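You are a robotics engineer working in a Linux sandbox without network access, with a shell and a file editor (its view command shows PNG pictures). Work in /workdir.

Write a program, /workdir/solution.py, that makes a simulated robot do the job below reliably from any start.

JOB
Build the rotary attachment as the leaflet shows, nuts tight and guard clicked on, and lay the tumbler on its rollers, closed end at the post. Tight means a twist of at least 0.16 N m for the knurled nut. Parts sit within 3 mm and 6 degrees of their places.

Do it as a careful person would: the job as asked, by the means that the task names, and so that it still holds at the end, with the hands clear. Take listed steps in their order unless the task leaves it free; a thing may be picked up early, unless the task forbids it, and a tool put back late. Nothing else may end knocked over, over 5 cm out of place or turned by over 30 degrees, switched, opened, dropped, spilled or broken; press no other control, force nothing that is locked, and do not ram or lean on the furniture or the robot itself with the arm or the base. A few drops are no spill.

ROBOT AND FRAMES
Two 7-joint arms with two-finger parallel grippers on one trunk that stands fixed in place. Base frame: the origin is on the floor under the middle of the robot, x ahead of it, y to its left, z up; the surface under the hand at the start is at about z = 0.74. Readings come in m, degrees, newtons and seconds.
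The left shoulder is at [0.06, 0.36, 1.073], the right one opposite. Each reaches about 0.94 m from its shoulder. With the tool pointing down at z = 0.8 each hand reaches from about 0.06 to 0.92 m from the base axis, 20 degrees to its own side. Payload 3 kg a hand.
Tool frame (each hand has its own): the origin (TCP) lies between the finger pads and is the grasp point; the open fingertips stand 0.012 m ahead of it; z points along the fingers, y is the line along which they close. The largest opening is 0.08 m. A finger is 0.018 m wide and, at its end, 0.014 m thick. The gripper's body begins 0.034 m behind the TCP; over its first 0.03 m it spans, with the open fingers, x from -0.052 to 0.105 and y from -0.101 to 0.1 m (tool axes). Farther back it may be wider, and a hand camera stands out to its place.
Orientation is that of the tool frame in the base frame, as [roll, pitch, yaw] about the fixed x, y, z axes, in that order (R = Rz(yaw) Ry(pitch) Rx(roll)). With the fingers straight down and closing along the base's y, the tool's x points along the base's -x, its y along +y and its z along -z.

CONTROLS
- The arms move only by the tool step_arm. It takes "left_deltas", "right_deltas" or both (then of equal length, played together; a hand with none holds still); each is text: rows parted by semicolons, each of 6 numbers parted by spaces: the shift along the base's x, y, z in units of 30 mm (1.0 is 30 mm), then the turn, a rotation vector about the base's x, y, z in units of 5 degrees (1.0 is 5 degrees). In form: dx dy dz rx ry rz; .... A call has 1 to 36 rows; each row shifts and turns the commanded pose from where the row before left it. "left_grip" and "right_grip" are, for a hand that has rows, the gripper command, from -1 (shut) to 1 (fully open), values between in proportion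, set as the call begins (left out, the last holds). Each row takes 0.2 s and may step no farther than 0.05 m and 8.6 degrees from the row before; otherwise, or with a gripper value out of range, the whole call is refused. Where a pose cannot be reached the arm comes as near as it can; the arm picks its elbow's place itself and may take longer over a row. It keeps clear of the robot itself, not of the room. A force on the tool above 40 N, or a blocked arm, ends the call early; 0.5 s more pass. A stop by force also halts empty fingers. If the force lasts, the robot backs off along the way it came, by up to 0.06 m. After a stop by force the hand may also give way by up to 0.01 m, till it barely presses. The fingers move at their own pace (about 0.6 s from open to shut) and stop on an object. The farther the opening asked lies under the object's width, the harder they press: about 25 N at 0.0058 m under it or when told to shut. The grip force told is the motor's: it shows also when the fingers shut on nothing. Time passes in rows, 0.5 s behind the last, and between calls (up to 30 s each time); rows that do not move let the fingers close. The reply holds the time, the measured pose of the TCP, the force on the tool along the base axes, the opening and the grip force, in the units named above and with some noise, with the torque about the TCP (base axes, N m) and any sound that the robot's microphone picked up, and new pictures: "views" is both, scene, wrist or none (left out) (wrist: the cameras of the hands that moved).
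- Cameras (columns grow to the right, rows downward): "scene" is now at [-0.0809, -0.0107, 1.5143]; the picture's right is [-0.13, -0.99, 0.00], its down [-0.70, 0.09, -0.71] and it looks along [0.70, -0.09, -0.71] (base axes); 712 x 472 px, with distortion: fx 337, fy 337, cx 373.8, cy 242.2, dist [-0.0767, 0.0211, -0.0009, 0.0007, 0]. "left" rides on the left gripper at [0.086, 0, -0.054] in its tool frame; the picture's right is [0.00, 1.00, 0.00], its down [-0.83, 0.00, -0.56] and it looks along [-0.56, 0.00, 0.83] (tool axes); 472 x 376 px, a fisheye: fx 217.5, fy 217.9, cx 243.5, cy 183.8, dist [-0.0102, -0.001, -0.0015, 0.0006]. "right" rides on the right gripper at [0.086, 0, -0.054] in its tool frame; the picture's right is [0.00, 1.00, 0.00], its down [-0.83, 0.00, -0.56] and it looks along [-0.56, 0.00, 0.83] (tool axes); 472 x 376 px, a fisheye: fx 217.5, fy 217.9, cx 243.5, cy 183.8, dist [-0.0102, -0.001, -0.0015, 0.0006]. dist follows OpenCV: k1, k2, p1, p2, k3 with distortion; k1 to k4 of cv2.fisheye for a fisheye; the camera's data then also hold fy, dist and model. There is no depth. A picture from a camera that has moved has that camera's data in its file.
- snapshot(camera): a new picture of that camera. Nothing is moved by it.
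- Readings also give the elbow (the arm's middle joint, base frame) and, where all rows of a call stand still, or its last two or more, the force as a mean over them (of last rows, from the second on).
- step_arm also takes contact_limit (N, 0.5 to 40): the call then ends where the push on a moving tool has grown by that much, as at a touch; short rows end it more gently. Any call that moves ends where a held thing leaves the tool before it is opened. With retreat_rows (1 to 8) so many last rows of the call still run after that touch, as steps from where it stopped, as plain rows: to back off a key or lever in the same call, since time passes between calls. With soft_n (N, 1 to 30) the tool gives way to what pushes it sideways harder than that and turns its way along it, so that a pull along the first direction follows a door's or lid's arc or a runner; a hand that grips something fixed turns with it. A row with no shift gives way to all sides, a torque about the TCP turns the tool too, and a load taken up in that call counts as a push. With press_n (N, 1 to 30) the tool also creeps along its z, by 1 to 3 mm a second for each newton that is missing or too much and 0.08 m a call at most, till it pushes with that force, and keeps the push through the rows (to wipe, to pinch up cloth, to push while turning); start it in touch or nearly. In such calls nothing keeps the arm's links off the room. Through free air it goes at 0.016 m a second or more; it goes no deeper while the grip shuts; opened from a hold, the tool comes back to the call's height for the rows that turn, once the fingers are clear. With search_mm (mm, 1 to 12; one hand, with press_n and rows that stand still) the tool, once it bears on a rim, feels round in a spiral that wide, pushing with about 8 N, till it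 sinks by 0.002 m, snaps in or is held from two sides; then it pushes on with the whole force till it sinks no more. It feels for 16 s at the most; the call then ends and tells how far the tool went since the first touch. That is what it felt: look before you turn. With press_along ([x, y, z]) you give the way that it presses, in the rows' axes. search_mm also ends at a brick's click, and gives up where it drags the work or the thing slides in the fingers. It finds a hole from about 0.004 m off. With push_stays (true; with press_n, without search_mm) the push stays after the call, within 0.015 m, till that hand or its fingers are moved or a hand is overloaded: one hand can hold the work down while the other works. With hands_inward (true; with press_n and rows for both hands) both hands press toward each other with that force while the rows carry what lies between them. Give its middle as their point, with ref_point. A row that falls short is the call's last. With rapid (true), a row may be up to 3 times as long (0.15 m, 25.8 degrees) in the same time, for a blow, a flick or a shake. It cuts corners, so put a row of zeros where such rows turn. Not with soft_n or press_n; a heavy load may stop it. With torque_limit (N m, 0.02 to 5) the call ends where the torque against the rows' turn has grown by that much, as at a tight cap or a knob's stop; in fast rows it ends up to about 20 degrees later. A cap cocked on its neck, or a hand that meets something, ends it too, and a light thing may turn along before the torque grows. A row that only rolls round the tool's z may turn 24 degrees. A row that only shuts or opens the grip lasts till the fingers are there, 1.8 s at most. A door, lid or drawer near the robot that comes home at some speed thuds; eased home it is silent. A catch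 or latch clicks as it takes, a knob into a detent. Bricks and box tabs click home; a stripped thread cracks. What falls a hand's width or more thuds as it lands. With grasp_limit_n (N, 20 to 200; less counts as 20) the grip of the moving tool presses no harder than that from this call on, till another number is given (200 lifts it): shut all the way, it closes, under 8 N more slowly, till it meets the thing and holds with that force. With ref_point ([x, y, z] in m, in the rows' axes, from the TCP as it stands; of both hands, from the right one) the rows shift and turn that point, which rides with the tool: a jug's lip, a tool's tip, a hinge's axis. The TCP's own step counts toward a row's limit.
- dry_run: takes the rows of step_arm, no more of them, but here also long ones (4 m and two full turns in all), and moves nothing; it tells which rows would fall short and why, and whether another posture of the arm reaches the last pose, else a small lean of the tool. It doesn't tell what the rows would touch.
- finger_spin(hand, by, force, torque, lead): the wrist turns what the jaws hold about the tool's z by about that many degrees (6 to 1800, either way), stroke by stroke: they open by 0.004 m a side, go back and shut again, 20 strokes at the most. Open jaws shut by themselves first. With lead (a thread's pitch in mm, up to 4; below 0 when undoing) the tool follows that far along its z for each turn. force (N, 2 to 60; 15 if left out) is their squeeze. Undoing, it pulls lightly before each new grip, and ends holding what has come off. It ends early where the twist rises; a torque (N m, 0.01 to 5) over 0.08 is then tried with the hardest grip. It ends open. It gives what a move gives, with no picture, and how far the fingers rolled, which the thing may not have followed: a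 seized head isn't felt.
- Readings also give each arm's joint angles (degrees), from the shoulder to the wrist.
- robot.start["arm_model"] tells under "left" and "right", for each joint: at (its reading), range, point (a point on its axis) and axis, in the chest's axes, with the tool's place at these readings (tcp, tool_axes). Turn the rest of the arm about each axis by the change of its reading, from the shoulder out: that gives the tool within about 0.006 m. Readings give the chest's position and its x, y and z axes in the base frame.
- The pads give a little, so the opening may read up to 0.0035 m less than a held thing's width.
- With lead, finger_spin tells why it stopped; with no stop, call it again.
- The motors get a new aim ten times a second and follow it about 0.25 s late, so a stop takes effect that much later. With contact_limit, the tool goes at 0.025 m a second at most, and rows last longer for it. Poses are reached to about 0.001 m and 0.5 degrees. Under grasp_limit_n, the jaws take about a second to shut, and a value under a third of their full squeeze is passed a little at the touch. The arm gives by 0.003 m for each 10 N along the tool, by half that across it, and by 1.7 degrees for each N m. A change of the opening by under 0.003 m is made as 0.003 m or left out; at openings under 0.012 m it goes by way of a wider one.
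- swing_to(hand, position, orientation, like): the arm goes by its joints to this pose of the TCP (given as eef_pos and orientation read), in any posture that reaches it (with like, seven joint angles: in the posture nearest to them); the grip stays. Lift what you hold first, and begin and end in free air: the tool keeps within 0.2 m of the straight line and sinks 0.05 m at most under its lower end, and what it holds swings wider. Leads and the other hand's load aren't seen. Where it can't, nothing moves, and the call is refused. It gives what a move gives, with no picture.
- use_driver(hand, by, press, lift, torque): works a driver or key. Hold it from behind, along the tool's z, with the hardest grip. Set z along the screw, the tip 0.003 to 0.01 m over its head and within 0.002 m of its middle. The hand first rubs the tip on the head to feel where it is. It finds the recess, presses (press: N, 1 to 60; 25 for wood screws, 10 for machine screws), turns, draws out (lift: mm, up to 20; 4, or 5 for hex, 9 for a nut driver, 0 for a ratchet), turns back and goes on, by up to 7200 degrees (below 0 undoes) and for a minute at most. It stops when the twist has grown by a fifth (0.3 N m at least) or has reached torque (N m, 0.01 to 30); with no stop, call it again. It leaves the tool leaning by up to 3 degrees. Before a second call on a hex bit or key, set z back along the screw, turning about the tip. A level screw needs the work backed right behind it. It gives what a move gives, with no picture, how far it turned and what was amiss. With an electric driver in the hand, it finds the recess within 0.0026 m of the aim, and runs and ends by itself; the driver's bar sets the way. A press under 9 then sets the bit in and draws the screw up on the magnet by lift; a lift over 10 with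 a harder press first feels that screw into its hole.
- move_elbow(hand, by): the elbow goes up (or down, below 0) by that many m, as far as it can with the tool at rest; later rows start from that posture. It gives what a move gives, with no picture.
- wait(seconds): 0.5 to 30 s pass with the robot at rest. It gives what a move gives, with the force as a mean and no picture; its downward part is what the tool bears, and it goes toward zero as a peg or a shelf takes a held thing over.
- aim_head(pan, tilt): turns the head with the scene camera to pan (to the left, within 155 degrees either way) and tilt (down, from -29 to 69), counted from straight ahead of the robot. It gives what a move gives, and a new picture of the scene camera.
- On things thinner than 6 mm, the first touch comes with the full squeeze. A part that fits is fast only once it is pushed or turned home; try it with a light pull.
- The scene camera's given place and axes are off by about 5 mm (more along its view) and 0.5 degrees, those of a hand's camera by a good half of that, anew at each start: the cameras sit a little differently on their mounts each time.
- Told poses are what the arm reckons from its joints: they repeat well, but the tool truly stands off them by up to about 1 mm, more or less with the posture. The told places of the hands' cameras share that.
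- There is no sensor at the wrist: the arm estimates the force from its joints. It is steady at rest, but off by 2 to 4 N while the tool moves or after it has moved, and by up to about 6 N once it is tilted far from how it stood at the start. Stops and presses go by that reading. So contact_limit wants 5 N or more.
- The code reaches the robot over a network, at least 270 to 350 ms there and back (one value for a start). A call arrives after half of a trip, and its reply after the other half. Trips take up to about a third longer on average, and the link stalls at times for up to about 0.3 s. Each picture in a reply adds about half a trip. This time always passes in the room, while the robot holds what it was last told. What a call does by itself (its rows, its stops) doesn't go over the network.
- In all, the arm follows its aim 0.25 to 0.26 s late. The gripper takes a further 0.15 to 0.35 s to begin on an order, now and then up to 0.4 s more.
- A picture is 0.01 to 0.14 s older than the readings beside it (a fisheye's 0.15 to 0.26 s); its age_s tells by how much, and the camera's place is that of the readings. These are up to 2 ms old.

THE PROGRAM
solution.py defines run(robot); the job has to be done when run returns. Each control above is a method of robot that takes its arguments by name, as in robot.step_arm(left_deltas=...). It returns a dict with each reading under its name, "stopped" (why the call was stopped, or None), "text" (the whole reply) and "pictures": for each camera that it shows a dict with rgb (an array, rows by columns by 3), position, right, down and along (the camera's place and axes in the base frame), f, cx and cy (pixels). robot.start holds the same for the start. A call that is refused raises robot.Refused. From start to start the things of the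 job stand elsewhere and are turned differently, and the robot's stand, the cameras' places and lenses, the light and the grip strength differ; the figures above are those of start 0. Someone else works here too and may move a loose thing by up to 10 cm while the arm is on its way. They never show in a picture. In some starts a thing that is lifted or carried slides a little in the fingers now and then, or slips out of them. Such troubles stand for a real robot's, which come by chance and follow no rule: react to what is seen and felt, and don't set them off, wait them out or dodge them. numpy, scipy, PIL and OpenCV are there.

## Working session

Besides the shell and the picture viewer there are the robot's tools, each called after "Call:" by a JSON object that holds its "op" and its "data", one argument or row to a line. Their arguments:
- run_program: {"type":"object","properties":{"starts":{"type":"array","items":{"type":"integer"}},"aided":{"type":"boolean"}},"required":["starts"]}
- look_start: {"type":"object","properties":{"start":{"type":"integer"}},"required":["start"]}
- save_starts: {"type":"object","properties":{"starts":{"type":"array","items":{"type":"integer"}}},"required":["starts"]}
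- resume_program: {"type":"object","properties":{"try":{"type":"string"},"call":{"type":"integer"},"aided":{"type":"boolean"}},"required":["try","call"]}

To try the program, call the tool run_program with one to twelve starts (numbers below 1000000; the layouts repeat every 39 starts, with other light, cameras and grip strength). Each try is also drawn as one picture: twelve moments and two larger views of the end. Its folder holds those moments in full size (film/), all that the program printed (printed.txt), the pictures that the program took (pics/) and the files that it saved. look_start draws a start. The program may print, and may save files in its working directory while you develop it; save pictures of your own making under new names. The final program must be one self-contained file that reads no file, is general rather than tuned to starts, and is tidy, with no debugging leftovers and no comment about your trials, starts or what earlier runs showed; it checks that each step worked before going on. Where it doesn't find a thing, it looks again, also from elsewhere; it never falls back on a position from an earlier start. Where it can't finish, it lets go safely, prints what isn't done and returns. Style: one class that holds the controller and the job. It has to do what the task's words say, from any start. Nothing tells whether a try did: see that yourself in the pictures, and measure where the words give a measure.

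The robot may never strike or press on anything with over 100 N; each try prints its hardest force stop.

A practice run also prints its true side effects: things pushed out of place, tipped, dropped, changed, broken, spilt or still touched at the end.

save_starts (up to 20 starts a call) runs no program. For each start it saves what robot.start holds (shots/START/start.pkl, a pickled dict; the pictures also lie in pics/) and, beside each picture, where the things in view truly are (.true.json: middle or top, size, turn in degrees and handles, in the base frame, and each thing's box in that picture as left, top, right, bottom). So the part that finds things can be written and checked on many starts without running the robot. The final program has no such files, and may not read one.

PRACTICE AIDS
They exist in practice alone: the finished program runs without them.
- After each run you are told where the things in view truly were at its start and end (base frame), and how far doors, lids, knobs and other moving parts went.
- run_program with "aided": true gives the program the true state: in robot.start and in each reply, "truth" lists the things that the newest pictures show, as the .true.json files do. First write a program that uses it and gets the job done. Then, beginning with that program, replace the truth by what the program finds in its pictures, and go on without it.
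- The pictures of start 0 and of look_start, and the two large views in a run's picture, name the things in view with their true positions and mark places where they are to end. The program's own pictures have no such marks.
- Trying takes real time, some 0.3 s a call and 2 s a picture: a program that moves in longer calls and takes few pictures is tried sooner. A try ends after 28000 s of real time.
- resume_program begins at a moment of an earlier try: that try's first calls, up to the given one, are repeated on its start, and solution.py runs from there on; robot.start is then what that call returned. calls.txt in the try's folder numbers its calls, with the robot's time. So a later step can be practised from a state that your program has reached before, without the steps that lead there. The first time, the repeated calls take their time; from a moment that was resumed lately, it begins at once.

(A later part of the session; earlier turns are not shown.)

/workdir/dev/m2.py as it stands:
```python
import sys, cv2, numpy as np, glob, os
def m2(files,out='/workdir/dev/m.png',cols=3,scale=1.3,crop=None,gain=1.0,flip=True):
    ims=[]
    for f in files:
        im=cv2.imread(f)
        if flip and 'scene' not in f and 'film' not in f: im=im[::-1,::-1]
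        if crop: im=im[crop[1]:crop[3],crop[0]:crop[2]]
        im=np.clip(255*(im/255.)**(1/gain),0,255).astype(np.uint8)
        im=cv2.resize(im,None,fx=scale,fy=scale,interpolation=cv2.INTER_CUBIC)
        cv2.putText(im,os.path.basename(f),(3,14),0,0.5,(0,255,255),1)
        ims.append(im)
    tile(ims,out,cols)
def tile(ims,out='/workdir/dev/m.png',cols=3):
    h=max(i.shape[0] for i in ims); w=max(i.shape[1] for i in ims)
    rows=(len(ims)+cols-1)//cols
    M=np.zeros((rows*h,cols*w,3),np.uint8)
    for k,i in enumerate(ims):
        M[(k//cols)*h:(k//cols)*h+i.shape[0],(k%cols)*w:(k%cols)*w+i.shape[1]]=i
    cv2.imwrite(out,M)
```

```bash
cd /workdir; sed -n '8,200p' runs/010_start0/printed.txt | grep -v "^l go\|^r go\|^    \[\]" | cut -c1-190
```

```text
l touch [753.   23.5 819.2] err [0.1 0.1 3.2] F [0.8, -0.3, 1.8] w 0.0218 g 25.0 t 17.4 STOP stopped in row 7 (left hand): the force on the tool changed by as much as was asked; the commande
turn [752.7  23.5 818.7] yaw 179.8 F [-0.5, -2.9, 1.9] T [-0.05, -0.06, -0.07] w 0.0221 g 14.6 dt 3.9 
back [752.6  24.2 818.3] yaw 90.3 F [0.3, -0.9, 0.0] T [0.01, -0.06, -0.12] w 0.031 g 0.1 dt 3.9 
turn [753.   23.4 818. ] yaw -24.6 F [2.1, -0.7, 0.6] T [0.22, 0.0, -0.06] w 0.0221 g 15.1 dt 3.3 stopped in row 8 (left hand): the torque grew by the amount asked; the commanded pose is n
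back [753.   23.3 818. ] yaw 115.8 F [-0.7, -0.7, 0.5] T [-0.19, -0.04, 0.02] w 0.031 g 0.0 dt 4.1 
turn [753.6  24.7 817.4] yaw -154.6 F [2.9, 0.3, 1.7] T [0.08, -0.15, -0.11] w 0.0224 g 14.6 dt 4.1 
back [752.3  23.6 816.9] yaw 116.5 F [0.0, 0.8, 2.2] T [-0.2, -0.14, 0.09] w 0.0314 g 0.1 dt 3.7 
turn [752.8  24.8 816.5] yaw -154.2 F [-0.7, 2.0, 2.3] T [0.06, -0.04, -0.25] w 0.0221 g 14.5 dt 3.9 
back [752.5  24.1 815.6] yaw 116.5 F [1.4, -0.1, 0.8] T [-0.17, 0.13, 0.1] w 0.031 g 0.1 dt 3.7 
turn [752.9  24.7 814.7] yaw -154.3 F [0.3, 1.3, 0.3] T [-0.03, -0.2, -0.11] w 0.0221 g 13.9 dt 3.7 
back [752.5  23.7 814.7] yaw 116.1 F [0.4, -0.4, 0.3] T [0.07, -0.04, 0.0] w 0.031 g 0.0 dt 3.8 
lturn [752.7  24.6 814.7] yaw -66.4 F [0.1, 3.4, 0.1] T [-0.02, -0.23, 0.1] w 0.0221 g 15.2 dt 3.9 
lback [752.6  23.7 815.8] yaw 30.2 F [-0.1, 0.2, 1.4] T [-0.19, -0.07, -0.08] w 0.031 g 0.0 dt 2.4 
lturn [752.6  24.6 815.3] yaw -65.7 F [-2.1, 1.0, -0.2] T [0.08, -0.17, -0.01] w 0.0224 g 15.0 dt 3.9 
lback [752.6  23.9 814.8] yaw 30.0 F [0.3, -1.7, 1.9] T [-0.02, -0.06, 0.13] w 0.0314 g 0.0 dt 2.5 
lturn [752.5  24.4 815.3] yaw -66.2 F [-1.2, 1.4, 0.1] T [0.09, -0.32, 0.19] w 0.0224 g 14.9 dt 3.9 
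lback [752.5  23.8 815.4] yaw 30.1 F [-0.7, -1.3, 0.7] T [0.08, -0.11, -0.04] w 0.0314 g 0.0 dt 2.6 
lturn [752.6  24.5 815. ] yaw -66.2 F [0.5, 1.6, 0.3] T [-0.02, -0.06, 0.15] w 0.0224 g 15.5 dt 4.1 
lback [752.6  23.7 815.7] yaw 30.3 F [0.2, -0.7, 0.7] T [-0.02, -0.02, 0.09] w 0.0314 g 0.0 dt 2.5 
lturn [752.7  24.5 815.1] yaw -65.7 F [-1.8, 1.6, -1.1] T [0.12, -0.17, 0.06] w 0.0221 g 15.7 dt 3.9 
lback [752.4  23.2 815.6] yaw 30.1 F [1.0, -1.1, 0.8] T [-0.07, -0.02, -0.01] w 0.031 g 0.2 dt 2.7 
lturn [752.6  24.5 814.9] yaw -66.2 F [-0.8, 2.3, -0.6] T [-0.1, -0.11, -0.04] w 0.0218 g 14.3 dt 3.8 
lback [752.9  23.5 814.8] yaw 30.3 F [-0.1, -0.3, 1.3] T [-0.03, 0.04, -0.1] w 0.031 g 0.0 dt 2.7 
lturn [752.6  24.1 814.9] yaw -65.8 F [-0.4, 2.2, -0.5] T [0.11, -0.04, 0.19] w 0.0224 g 16.6 dt 4.1 
lback [753.2  24.  815.8] yaw 30.3 F [-0.9, -0.8, 1.5] T [-0.21, -0.11, -0.05] w 0.0314 g 0.0 dt 2.6 
lturn [752.6  24.4 815. ] yaw -66.1 F [-1.6, 1.6, 1.2] T [0.26, -0.09, 0.09] w 0.0224 g 15.2 dt 3.9 
lback [752.6  23.5 815. ] yaw 30.1 F [-0.5, -1.1, 1.8] T [-0.09, -0.05, -0.17] w 0.0314 g 0.1 dt 2.6 
lturn [752.8  24.6 814.6] yaw -66.1 F [-1.7, 3.5, 0.9] T [-0.06, -0.12, 0.04] w 0.0224 g 15.4 dt 3.9 
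lback [752.7  23.9 815.1] yaw 30.1 F [-0.8, -1.5, 1.8] T [-0.1, -0.23, 0.09] w 0.0314 g 0.1 dt 2.7 
lturn [752.8  24.3 814.6] yaw -65.9 F [-2.7, 3.4, 0.4] T [-0.18, -0.09, 0.26] w 0.0221 g 14.9 dt 3.9 
lback [752.8  23.7 815.8] yaw 29.9 F [-0.1, -1.8, 0.3] T [-0.09, -0.14, -0.06] w 0.031 g 0.0 dt 2.4 
lturn [753.   24.  814.8] yaw -65.7 F [0.9, 1.8, 0.7] T [0.01, 0.06, -0.08] w 0.0221 g 14.8 dt 4.3 
lback [752.5  23.6 815.7] yaw 29.8 F [0.9, -0.9, 0.6] T [-0.03, 0.04, 0.04] w 0.031 g 0.1 dt 2.5 
shut [752.5  23.6 815.7] yaw 29.6 F [0.5, -0.7, 0.6] T [-0.06, 0.03, 0.03] w 0.0221 g 14.5 dt 1.9 
slow [752.9  23.8 815.7] yaw 26.8 F [2.0, -0.5, 1.4] T [-0.02, -0.08, -0.01] w 0.0221 g 14.1 dt 1.4 
slow [753.   23.9 815.7] yaw 23.8 F [1.3, -1.5, 1.2] T [-0.08, -0.08, 0.33] w 0.0221 g 14.4 dt 1.2 
slow [753.5  23.8 815.7] yaw 21.1 F [4.2, -1.8, 1.0] T [0.01, -0.12, 0.21] w 0.0221 g 14.4 dt 1.5 
slow [753.1  23.6 815.7] yaw 18.1 F [-0.8, -1.0, 0.7] T [0.0, -0.08, 0.12] w 0.0224 g 14.7 dt 1.3 
slow [753.3  23.7 815.6] yaw 14.8 F [-0.3, -1.5, 0.2] T [-0.14, -0.17, 0.15] w 0.0224 g 15.3 dt 1.3 
slow [753.4  23.7 815.7] yaw 12.2 F [-0.7, 0.9, 1.3] T [-0.02, -0.26, 0.13] w 0.0224 g 15.4 dt 1.2 
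open [752.8  23.2 815.6] yaw 11.6 F [-1.0, -0.8, 1.0] T [-0.11, -0.24, 0.04] w 0.0356 g 0.1 dt 1.4 
l grip [ 618.  -170.1  800.9] err [-0.2  0.5 -0.1] F [-0.7, 0.5, 1.2] w 0.0178 g 24.3 t 153.5  
gdown [780.3  51.2 829.1] yaw 3.9 F [-1.9, -1.0, 2.7] T [0.03, -0.26, 0.03] w 0.0178 g 24.7 dt 1.2 
gdown [780.1  50.  827.5] yaw 3.9 F [-4.7, -1.6, 4.5] T [0.09, -0.23, 0.05] w 0.0178 g 24.5 dt 1.1 
gdown [780.8  50.1 824.2] yaw 3.7 F [-4.6, -2.0, 3.5] T [-0.03, -0.02, -0.16] w 0.0178 g 24.4 dt 1.0 
gdown [780.6  50.  823.1] yaw 3.8 F [-6.4, -0.5, 5.9] T [-0.06, -0.08, -0.03] w 0.0178 g 25.5 dt 1.0 
gdown [779.4  49.8 819. ] yaw 3.7 F [-6.7, -0.7, 4.5] T [-0.12, -0.14, -0.16] w 0.0178 g 25.0 dt 1.3 
gdown [778.7  49.3 817.4] yaw 3.9 F [-12.2, 0.2, 9.6] T [0.12, -0.19, -0.03] w 0.0182 g 25.3 dt 1.0 
gdown [778.   48.8 815.9] yaw 3.9 F [-15.5, 0.4, 11.1] T [0.09, -0.03, -0.05] w 0.0182 g 25.7 dt 1.0 
l grip [778.1  48.9 816.4] err [0.1 0.1 0.5] F [0.7, -0.9, 1.0] w 0.03 g 0.0 t 169.6  
l grip [781.   51.3 833.8] err [0.1 0.2 0.2] F [1.1, -0.3, 0.3] w 0.0 g 19.5 t 172.3  
gpress [750.6  49.6 824.5] yaw -86.5 F [-0.2, -0.5, 0.1] T [-0.05, 0.04, 0.08] w 0.0 g 19.6 dt 1.0 
gpress [750.4  49.7 821.2] yaw -86.5 F [0.2, -0.4, 1.1] T [0.05, -0.05, -0.04] w 0.0 g 19.8 dt 1.1 
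gpress [750.5  49.5 821. ] yaw -86.5 F [-1.6, -0.1, 4.0] T [0.02, -0.1, -0.08] w 0.0 g 19.9 dt 1.1 
gpress [750.6  49.4 820.9] yaw -86.5 F [-3.1, 0.6, 7.9] T [0.04, -0.09, -0.09] w 0.0 g 19.5 dt 1.1 
gpress [750.8  49.4 820.7] yaw -86.5 F [-5.3, 0.1, 13.2] T [0.05, -0.07, -0.08] w 0.0 g 19.9 dt 1.1 
gpress [751.5  49.2 820.8] yaw -86.5 F [-5.0, -0.2, 16.6] T [0.09, 0.0, -0.05] w 0.0 g 19.4 dt 1.0 
r grip [ 594.3 -110.8  837.4] err [-0.7 -0.8  0.4] F [-0.6, 0.2, 3.5] w 0.0132 g 24.8 t 192.9  
r hover [ 761.8 -121.4  876.8] err [-0.4 -0.8  0.8] F [0.9, -0.5, 2.0] w 0.0132 g 25.3 t 198.1  
r insert [ 761.8 -121.1  846.1] err [-0.4 -0.5  2.1] F [-1.6, -1.7, 5.4] w 0.0132 g 24.4 t 200.9  
r grip [ 761.7 -121.1  846. ] err [-0.5 -0.5  2. ] F [-0.3, -1.4, 1.7] w 0.035 g 0.0 t 202.8  
```

```bash
cd /workdir && ls -la . dev src runs
```

```text
.:
total 40
drwxr-xr-x  8 agent agent 4096 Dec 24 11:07 .
drwxr-xr-x 22 root  root  4096 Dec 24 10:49 ..
drwxr-xr-x  2 agent agent 4096 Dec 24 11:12 dev
drwxr-xr-x  2 agent agent 4096 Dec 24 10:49 pics
drwxr-xr-x 15 agent agent 4096 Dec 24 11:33 runs
drwxr-xr-x 41 agent agent 4096 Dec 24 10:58 shots
-rw-r--r--  1 agent agent 4791 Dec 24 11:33 solution.py
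drwxr-xr-x  2 agent agent 4096 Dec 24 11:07 src
drwxr-xr-x  3 agent agent 4096 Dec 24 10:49 start0

dev:
total 10236
drwxr-xr-x 2 agent agent    4096 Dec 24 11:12 .
drwxr-xr-x 8 agent agent    4096 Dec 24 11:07 ..
-rw-r--r-- 1 agent agent  836625 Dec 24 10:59 a.png
-rw-r--r-- 1 agent agent    2159 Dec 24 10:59 cam.py
-rw-r--r-- 1 agent agent    1954 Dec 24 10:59 lib0.py
-rw-r--r-- 1 agent agent    2440 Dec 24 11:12 lib1.py
-rw-r--r-- 1 agent agent 1293448 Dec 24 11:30 m.png
-rw-r--r-- 1 agent agent 1522308 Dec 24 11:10 m1.png
-rw-r--r-- 1 agent agent 2625544 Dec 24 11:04 m2.png
-rw-r--r-- 1 agent agent     900 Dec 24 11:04 m2.py
-rw-r--r-- 1 agent agent 4127483 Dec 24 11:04 m3.png
-rw-r--r-- 1 agent agent    5622 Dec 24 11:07 meas.py
-rw-r--r-- 1 agent agent     758 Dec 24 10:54 mont.py
-rw-r--r-- 1 agent agent    1105 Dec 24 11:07 par1.pkl
-rw-r--r-- 1 agent agent     881 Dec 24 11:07 t1.py
-rw-r--r-- 1 agent agent    1676 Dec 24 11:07 t2.py
-rw-r--r-- 1 agent agent    4157 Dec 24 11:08 t3.py
-rw-r--r-- 1 agent agent     245 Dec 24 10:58 truth.py

runs:
total 60
drwxr-xr-x 15 agent agent 4096 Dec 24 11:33 .
drwxr-xr-x  8 agent agent 4096 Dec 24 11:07 ..
drwxr-xr-x  3 agent agent 4096 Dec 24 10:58 003_start3
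drwxr-xr-x  4 agent agent 4096 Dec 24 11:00 004_start0
drwxr-xr-x  4 agent agent 4096 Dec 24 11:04 005_start0
drwxr-xr-x  4 agent agent 4096 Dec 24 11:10 006_start0
drwxr-xr-x  4 agent agent 4096 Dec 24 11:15 007_start0
drwxr-xr-x  4 agent agent 4096 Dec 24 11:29 008_start0
drwxr-xr-x  4 agent agent 4096 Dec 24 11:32 009_start1
drwxr-xr-x  4 agent agent 4096 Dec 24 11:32 009_start2
drwxr-xr-x  4 agent agent 4096 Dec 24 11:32 009_start3
drwxr-xr-x  4 agent agent 4096 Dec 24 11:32 009_start37
drwxr-xr-x  4 agent agent 4096 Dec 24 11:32 009_start6
drwxr-xr-x  4 agent agent 4096 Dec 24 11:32 009_start7
drwxr-xr-x  4 agent agent 4096 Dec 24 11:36 010_start0

src:
total 16
drwxr-xr-x 2 agent agent 4096 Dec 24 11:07 .
drwxr-xr-x 8 agent agent 4096 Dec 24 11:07 ..
-rw-r--r-- 1 agent agent 7653 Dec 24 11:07 geom.py
```

```bash
cd /workdir && cat src/geom.py && cat dev/meas.py
```

```text
import math
from types import SimpleNamespace as Record

import cv2
import numpy as np
from scipy.ndimage import map_coordinates
from scipy.spatial.transform import Rotation

MM = 0.001
X, Y, Z = np.eye(3)


def frame(at=(0, 0, 0), turn=None):
    """A rigid transform from a position and a rotation matrix."""
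    T = np.eye(4)
    T[:3, 3] = at
    if turn is not None:
        T[:3, :3] = turn
    return T


def rot(axis, degrees):
    """The rotation matrix for a turn about a unit axis."""
    return cv2.Rodrigues(np.asarray(axis, float) * math.radians(degrees))[0]


def twist(step):
    """A rigid transform from three shifts (m) and a rotation vector (rad)."""
    return frame(step[:3], cv2.Rodrigues(np.array(step[3:6], float))[0])


def inverse(T):
    return frame(-T[:3, :3].T @ T[:3, 3], T[:3, :3].T)


def carry(T, points):
    return np.asarray(points, float) @ T[:3, :3].T + T[:3, 3]


def unit(v):
    v = np.asarray(v, float)
    return v / (np.linalg.norm(v, axis=-1, keepdims=True) + 1e-12)


def box(stuff, x, y, z):
    """A box from its (low, high) bounds in millimetres."""
    bounds = np.array([x, y, z], float) * MM
    return Record(stuff=stuff, round=False, pose=frame(bounds.mean(1)), half=(bounds[:, 1] - bounds[:, 0]) / 2)


def rod(stuff, diameter, x, y, z):
    """A cylinder in millimetres; of x, y and z the one along its axis is a (low, high) pair."""
    axis = [np.ndim(v) for v in (x, y, z)].index(1)
    low, high = (x, y, z)[axis]
    turn = np.roll(np.eye(3), axis + 1, axis=0)
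    return Record(stuff=stuff, round=True, pose=frame([np.mean(v) * MM for v in (x, y, z)], turn),
                  half=np.array([diameter, diameter, high - low]) * MM / 2)


def gather(things):
    """Packs (shape, pose) pairs into arrays of solids in the base frame."""
    rows = [(i, solid, pose @ solid.pose) for i, (shape, pose) in enumerate(things) for solid in shape]
    poses = np.array([r[2] for r in rows])
    return Record(owner=np.array([r[0] for r in rows]), stuff=np.array([r[1].stuff for r in rows]),
                  round=np.array([r[1].round for r in rows]), half=np.array([r[1].half for r in rows]),
                  R=poses[:, :3, :3], at=poses[:, :3, 3])


def cast(solids, origin, rays):
    """The first solid on each ray (-1 for none), the distance to it and its normal there."""
    o = np.einsum('mji,mj->mi', solids.R, origin - solids.at)
    reach = np.linalg.norm(solids.half, axis=1)
    ahead = (solids.at - origin) @ rays.T
    m, n = np.nonzero((ahead > -reach[:, None]) & ((o * o).sum(1)[:, None] - ahead ** 2 < reach[:, None] ** 2))
    o, h, is_round = o[m], solids.half[m], solids.round[m]
    d = np.einsum('kji,kj->ki', solids.R[m], rays[n])
    d[np.abs(d) < 1e-9] = 1e-9
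    enter, leave = (-np.sign(d) * h - o) / d, (np.sign(d) * h - o) / d
    a, b = (d[:, :2] ** 2).sum(1), (d[:, :2] * o[:, :2]).sum(1)
    disc = b * b - a * ((o[:, :2] ** 2).sum(1) - h[:, 0] ** 2)
    root = np.sqrt(np.maximum(disc, 0))
    enter[is_round, :2] = ((-b - root) / a)[is_round, None]
    leave[is_round, :2] = ((-b + root) / a)[is_round, None]
    t, face = enter.max(1), enter.argmax(1)
    hits = np.nonzero((t < leave.min(1)) & (t > 0))[0]
    hits = hits[np.argsort(-t[hits])]
    first = np.full(len(rays), -1)
    first[n[hits]] = hits
    seen = first >= 0
    k = first[seen]
    local = np.eye(3)[face[k]] * -np.sign(d[k])
    curved = is_round[k] & (face[k] < 2)
    local[curved] = unit((o[k] + t[k, None] * d[k]) * [1, 1, 0])[curved]
    index, distance, normal = np.full(len(rays), -1), np.full(len(rays), np.inf), np.zeros((len(rays), 3))
    index[seen], distance[seen], normal[seen] = m[k], t[k], np.einsum('kij,kj->ki', solids.R[m[k]], local)
    return index, distance, normal


def creases(shape, eye, pitch):
    """Points and directions along the edges and outlines of a shape, for an eye in its frame."""
    points, tangents = [], []

    def line(solid, start, axis):
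        count = max(2, min(60, int(2 * solid.half[axis] / pitch)))
        local = np.tile(start, (count, 1))
        local[:, axis] = ((np.arange(count) + 0.5) / count * 2 - 1) * solid.half[axis]
        points.append(carry(solid.pose, local))
        tangents.append(np.tile(solid.pose[:3, axis], (count, 1)))

    for solid in shape:
        if not solid.round:
            for axis in range(3):
                for a, b in ((1, 1), (1, -1), (-1, 1), (-1, -1)):
                    if solid.half[axis] > 0.3 * MM:
                        line(solid, np.roll([0, a, b], axis) * solid.half, axis)
            continue
        radius, _, height = solid.half
        angles = np.linspace(0, 2 * np.pi, max(12, int(2 * np.pi * radius / pitch)), endpoint=False)
        ring = np.stack([np.cos(angles), np.sin(angles), 0 * angles], 1)
        for end in (height, -height) if height > 0.3 * MM else (0,):
            points.append(carry(solid.pose, ring * radius + end * Z))
            tangents.append(np.cross(Z, ring) @ solid.pose[:3, :3].T)
        ex, ey, _ = carry(inverse(solid.pose), eye)
        if height > 0.3 * MM and math.hypot(ex, ey) > radius:
            for side in (1, -1):
                a = math.atan2(ey, ex) + side * math.acos(radius / math.hypot(ex, ey))
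                line(solid, radius * np.array([math.cos(a), math.sin(a), 0]), 2)
    return np.vstack(points), np.vstack(tangents)


def lens_project(lens, q):
    """Pixels of points given in the camera's own axes."""
    k = lens.dist
    if lens.fisheye:
        r = np.hypot(q[..., 0], q[..., 1]) + 1e-12
        angle = np.arctan2(r, q[..., 2])
        a2 = np.minimum(angle * angle, 2.5)
        scale = angle * (1 + a2 * (k[0] + a2 * (k[1] + a2 * (k[2] + a2 * k[3])))) / r
        x, y = q[..., 0] * scale, q[..., 1] * scale
    else:
        depth = np.maximum(q[..., 2], 1e-3)
        a, b = q[..., 0] / depth, q[..., 1] / depth
        r2 = np.minimum(a * a + b * b, 2.5)
        gain = 1 + r2 * (k[0] + r2 * (k[1] + r2 * k[4]))
        x = a * gain + 2 * k[2] * a * b + k[3] * (r2 + 2 * a * a)
        y = b * gain + k[2] * (r2 + 2 * b * b) + 2 * k[3] * a * b
    return np.stack([lens.fx * x + lens.cx, lens.fy * y + lens.cy], -1)


def lens_rays(lens, pixels):
    """Unit rays, in the camera's own axes, through pixels."""
    K = np.array([[lens.fx, 0, lens.cx], [0, lens.fy, lens.cy], [0, 0, 1]])
    pixels = np.asarray(pixels, float)
    if lens.fisheye:
        flat = (pixels - [lens.cx, lens.cy]) / [lens.fx, lens.fy]
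        bent = np.linalg.norm(flat, axis=-1, keepdims=True) + 1e-12
        angle, k = bent, lens.dist
        for _ in range(4):
            a2 = angle * angle
            angle = bent / (1 + a2 * (k[0] + a2 * (k[1] + a2 * (k[2] + a2 * k[3]))))
        return np.concatenate([flat / bent * np.sin(angle), np.cos(angle)], -1)
    flat = cv2.undistortPoints(pixels.reshape(-1, 1, 2), K, lens.dist).reshape(pixels.shape)
    return unit(np.concatenate([flat, np.ones(flat.shape[:-1] + (1,))], -1))


def project(view, points):
    return lens_project(view.lens, (np.asarray(points, float) - view.pose[:3, 3]) @ view.pose[:3, :3])


def rays_of(view, pixels):
    return lens_rays(view.lens, pixels) @ view.pose[:3, :3].T


def sample(image, pixels):
    """Bilinear values of an image at pixel positions of any shape."""
    flat = np.asarray(pixels, np.float32).reshape(-1, 2)
    size = len(flat)
    flat = np.concatenate([flat, np.zeros((-size % 256, 2), np.float32)]).reshape(-1, 256, 2)
    values = cv2.remap(image, flat, None, cv2.INTER_LINEAR, borderMode=cv2.BORDER_CONSTANT)
    return values.reshape((-1,) + image.shape[2:])[:size].reshape(np.shape(pixels)[:-1] + image.shape[2:])
import sys,json,glob,os; sys.path.insert(0,'/workdir/src'); sys.path.insert(0,'/workdir/dev')
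from geom import *
from m2 import tile
from scipy.optimize import least_squares
def orth(M):
    u,s,v=np.linalg.svd(M); return u@v
def loadv(path):
    c=json.load(open(path.replace('.png','.json')))
    told=frame(c['position'],orth(np.array([c['right'],c['down'],c['along']]).T))
    return Record(name=os.path.basename(path),cam=path.split('_')[-1][:-4],told=told,pose=told.copy(),rgb=cv2.imread(path)[:,:,::-1].astype(np.float32),
      lens=Record(fx=c['f'],fy=c['fy'],cx=c['cx'],cy=c['cy'],dist=np.array(c['dist'],float),fisheye=c['model']=='fisheye'))
def free(v):
    m=np.zeros(v.rgb.shape[:2],np.uint8); cv2.circle(m,(int(v.lens.cx),int(v.lens.cy)),225,1,-1)
    m[:3]=0; m[-3:]=0; m[:,:3]=0; m[:,-3:]=0
    m[325:]=0
    m[232:,305:]=0; m[232:,:175]=0
    return m.astype(np.float32)
def edges(v,shape,pose,others=(),pitch=0.0015):
    eye=v.pose[:3,3]
    P,Tn=creases(shape,carry(inverse(pose),eye),pitch)
    W=carry(pose,P); uv=project(v,W); t=unit(project(v,W+1e-4*Tn@pose[:3,:3].T)-uv); n=np.stack([-t[:,1],t[:,0]],1)
    S=gather([(shape,pose)]+list(others)); dist=np.linalg.norm(W-eye,axis=1)
    ia,da,na=cast(S,eye,rays_of(v,uv-0.1*n)); ib,db,nb=cast(S,eye,rays_of(v,uv+0.1*n))
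    sa=np.where(ia>=0,S.stuff[ia],'none'); sb=np.where(ib>=0,S.stuff[ib],'none')
    da=np.minimum(da,9);db=np.minimum(db,9)
    ok=(np.abs(np.minimum(da,db)-dist)<0.0015)&((sa!=sb)|((na*nb).sum(1)<0.7)|(np.abs(da-db)>0.003))&(sample(free(v),uv)>0.99)
    return Record(idx=np.nonzero(ok)[0],P=P[ok],uv=uv[ok],n=n[ok],sa=sa[ok],sb=sb[ok])
def search(v,e,K):
    s=np.arange(-K-1,K+1.01,0.25)
    prof=sample(cv2.GaussianBlur(v.rgb,(0,0),0.6),e.uv[:,None]+s[None,:,None]*e.n[:,None])
    g=np.linalg.norm(prof[:,6:]-prof[:,:-6],axis=2); s=s[3:-3]
    j=np.argmax(g[:,1:-1]*np.exp(-0.5*(s[1:-1]/K)**2)*((g[:,1:-1]>=g[:,2:])&(g[:,1:-1]>=g[:,:-2])),1)+1; r=np.arange(len(j))
    a,b,c=g[r,j-1],g[r,j],g[r,j+1]
    off=s[j]+0.25*np.clip(0.5*(a-c)/np.minimum(a-2*b+c,-1e-6),-1,1)
    return e.uv+off[:,None]*e.n, np.clip(b/30,0,1)*(j>1)
def draw(v,shape,pose,others=(),scale=4,margin=12,gain=1.3):
    e=edges(v,shape,pose,others,0.001)
    if len(e.uv)<3: return np.zeros((10,10,3),np.uint8)
    lo=np.maximum(e.uv.min(0).astype(int)-margin,0); hi=e.uv.max(0).astype(int)+margin
    im=(255*(v.rgb[lo[1]:hi[1],lo[0]:hi[0],::-1]/255)**(1/gain)).astype(np.uint8)
    im=cv2.resize(im,None,fx=scale,fy=scale,interpolation=cv2.INTER_CUBIC)
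    for p in (e.uv-lo+0.5)*scale-0.5: cv2.circle(im,(int(round(p[0])),int(round(p[1]))),1 if scale>4 else 0,(0,255,0),-1)
    return im[::-1,::-1].copy()
def ortho(v,pose,o,a,b,w,h,res=0.15,grid=10,gain=1.3):
    """o,a,b in the part's frame (mm); picture right=a, up=b"""
    i,j=np.meshgrid(np.arange(0,w,res),np.arange(h,0,-res))
    P=carry(pose,(np.array(o)+i[...,None]*np.array(a)+j[...,None]*np.array(b))*MM)
    m=project(v,P).astype(np.float32)
    im=cv2.remap(v.rgb,m,None,cv2.INTER_CUBIC)[:,:,::-1]
    im=(255*(np.clip(im,0,255)/255)**(1/gain)).astype(np.uint8).copy()
    oa,ob=np.dot(o,a),np.dot(o,b)
    for x in np.arange(np.ceil(oa/grid)*grid,oa+w,grid):
        cv2.putText(im,'%g'%x,(int((x-oa)/res)-8,10),0,0.35,(0,255,255),1)
        for y in np.arange(np.ceil(ob/grid)*grid,ob+h,grid):
            cv2.circle(im,(int(round((x-oa)/res)),int(round((h-y+ob)/res))),1,(0,255,0),-1)
    for y in np.arange(np.ceil(ob/grid)*grid,ob+h,grid): cv2.putText(im,'%g'%y,(0,int((h-y+ob)/res)+4),0,0.35,(0,255,255),1)
    return im
def bundle(items,par,fixed=(),Ks=(8,5,3,2,1.5,1.5),pitch=0.0015,prior=None):
    """items: list of (views, make(par)->(shape,pose), others(par)); par: dict of floats, with cam corrections 'left0'..'left5' in mm / mrad"""
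    keys=[k for k in par if k not in fixed]
    def campose(v,p): return v.told@twist(np.array([p.get(v.cam+str(i),0) for i in range(6)])*1e-3)
    p0=dict(par)
    for K in Ks:
        obs=[]
        for views,make,others in items:
            shape,pose=make(par)
            for v in views:
                v.pose=campose(v,par); e=edges(v,shape,pose,others(par) if others else (),pitch)
                if len(e.uv)<3: continue
                q,w=search(v,e,K)
                # local coordinates per solid
                eye=carry(inverse(pose),v.pose[:3,3]); own=np.concatenate([[i]*len(creases([s],eye,pitch)[0]) for i,s in enumerate(shape)])[e.idx]
                A=np.array([inverse(s.pose) for s in shape])[own]; H=np.array([s.half for s in shape])[own]
                loc=(np.einsum('kij,kj->ki',A[:,:3,:3],e.P)+A[:,:3,3])/H
                obs.append((v,make,own,loc,q,e.n,w))
        def res(x):
            p=dict(par); p.update(zip(keys,x)); out=[]; cache={}
            for v,make,own,loc,q,n,w in obs:
                if make not in cache:
                    shape,pose=make(p); cache[make]=(np.array([pose@s.pose for s in shape]),np.array([s.half for s in shape]))
                A,H=cache[make]; W=np.einsum('kij,kj->ki',A[own,:3,:3],loc*H[own])+A[own,:3,3]
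                v.pose=campose(v,p); out.append(((project(v,W)-q)*n).sum(1)*w)
            out.append(np.array([(p[k]-p0[k])*0.05 for k in keys]))
            return np.concatenate(out)
        r=least_squares(res,[par[k] for k in keys],loss='cauchy',f_scale=max(0.35,K/5),max_nfev=12,diff_step=None,x_scale=1.0)
        par.update(zip(keys,r.x)); f=res(r.x)
    print('n',len(f),'median abs px %.3f'%np.median(np.abs(f[f!=0])), {k:round(float(par[k]),2) for k in keys})
    return par
def flat(x,y,z,yaw): return frame(np.array([x,y,z])*MM,rot(Z,yaw))
```

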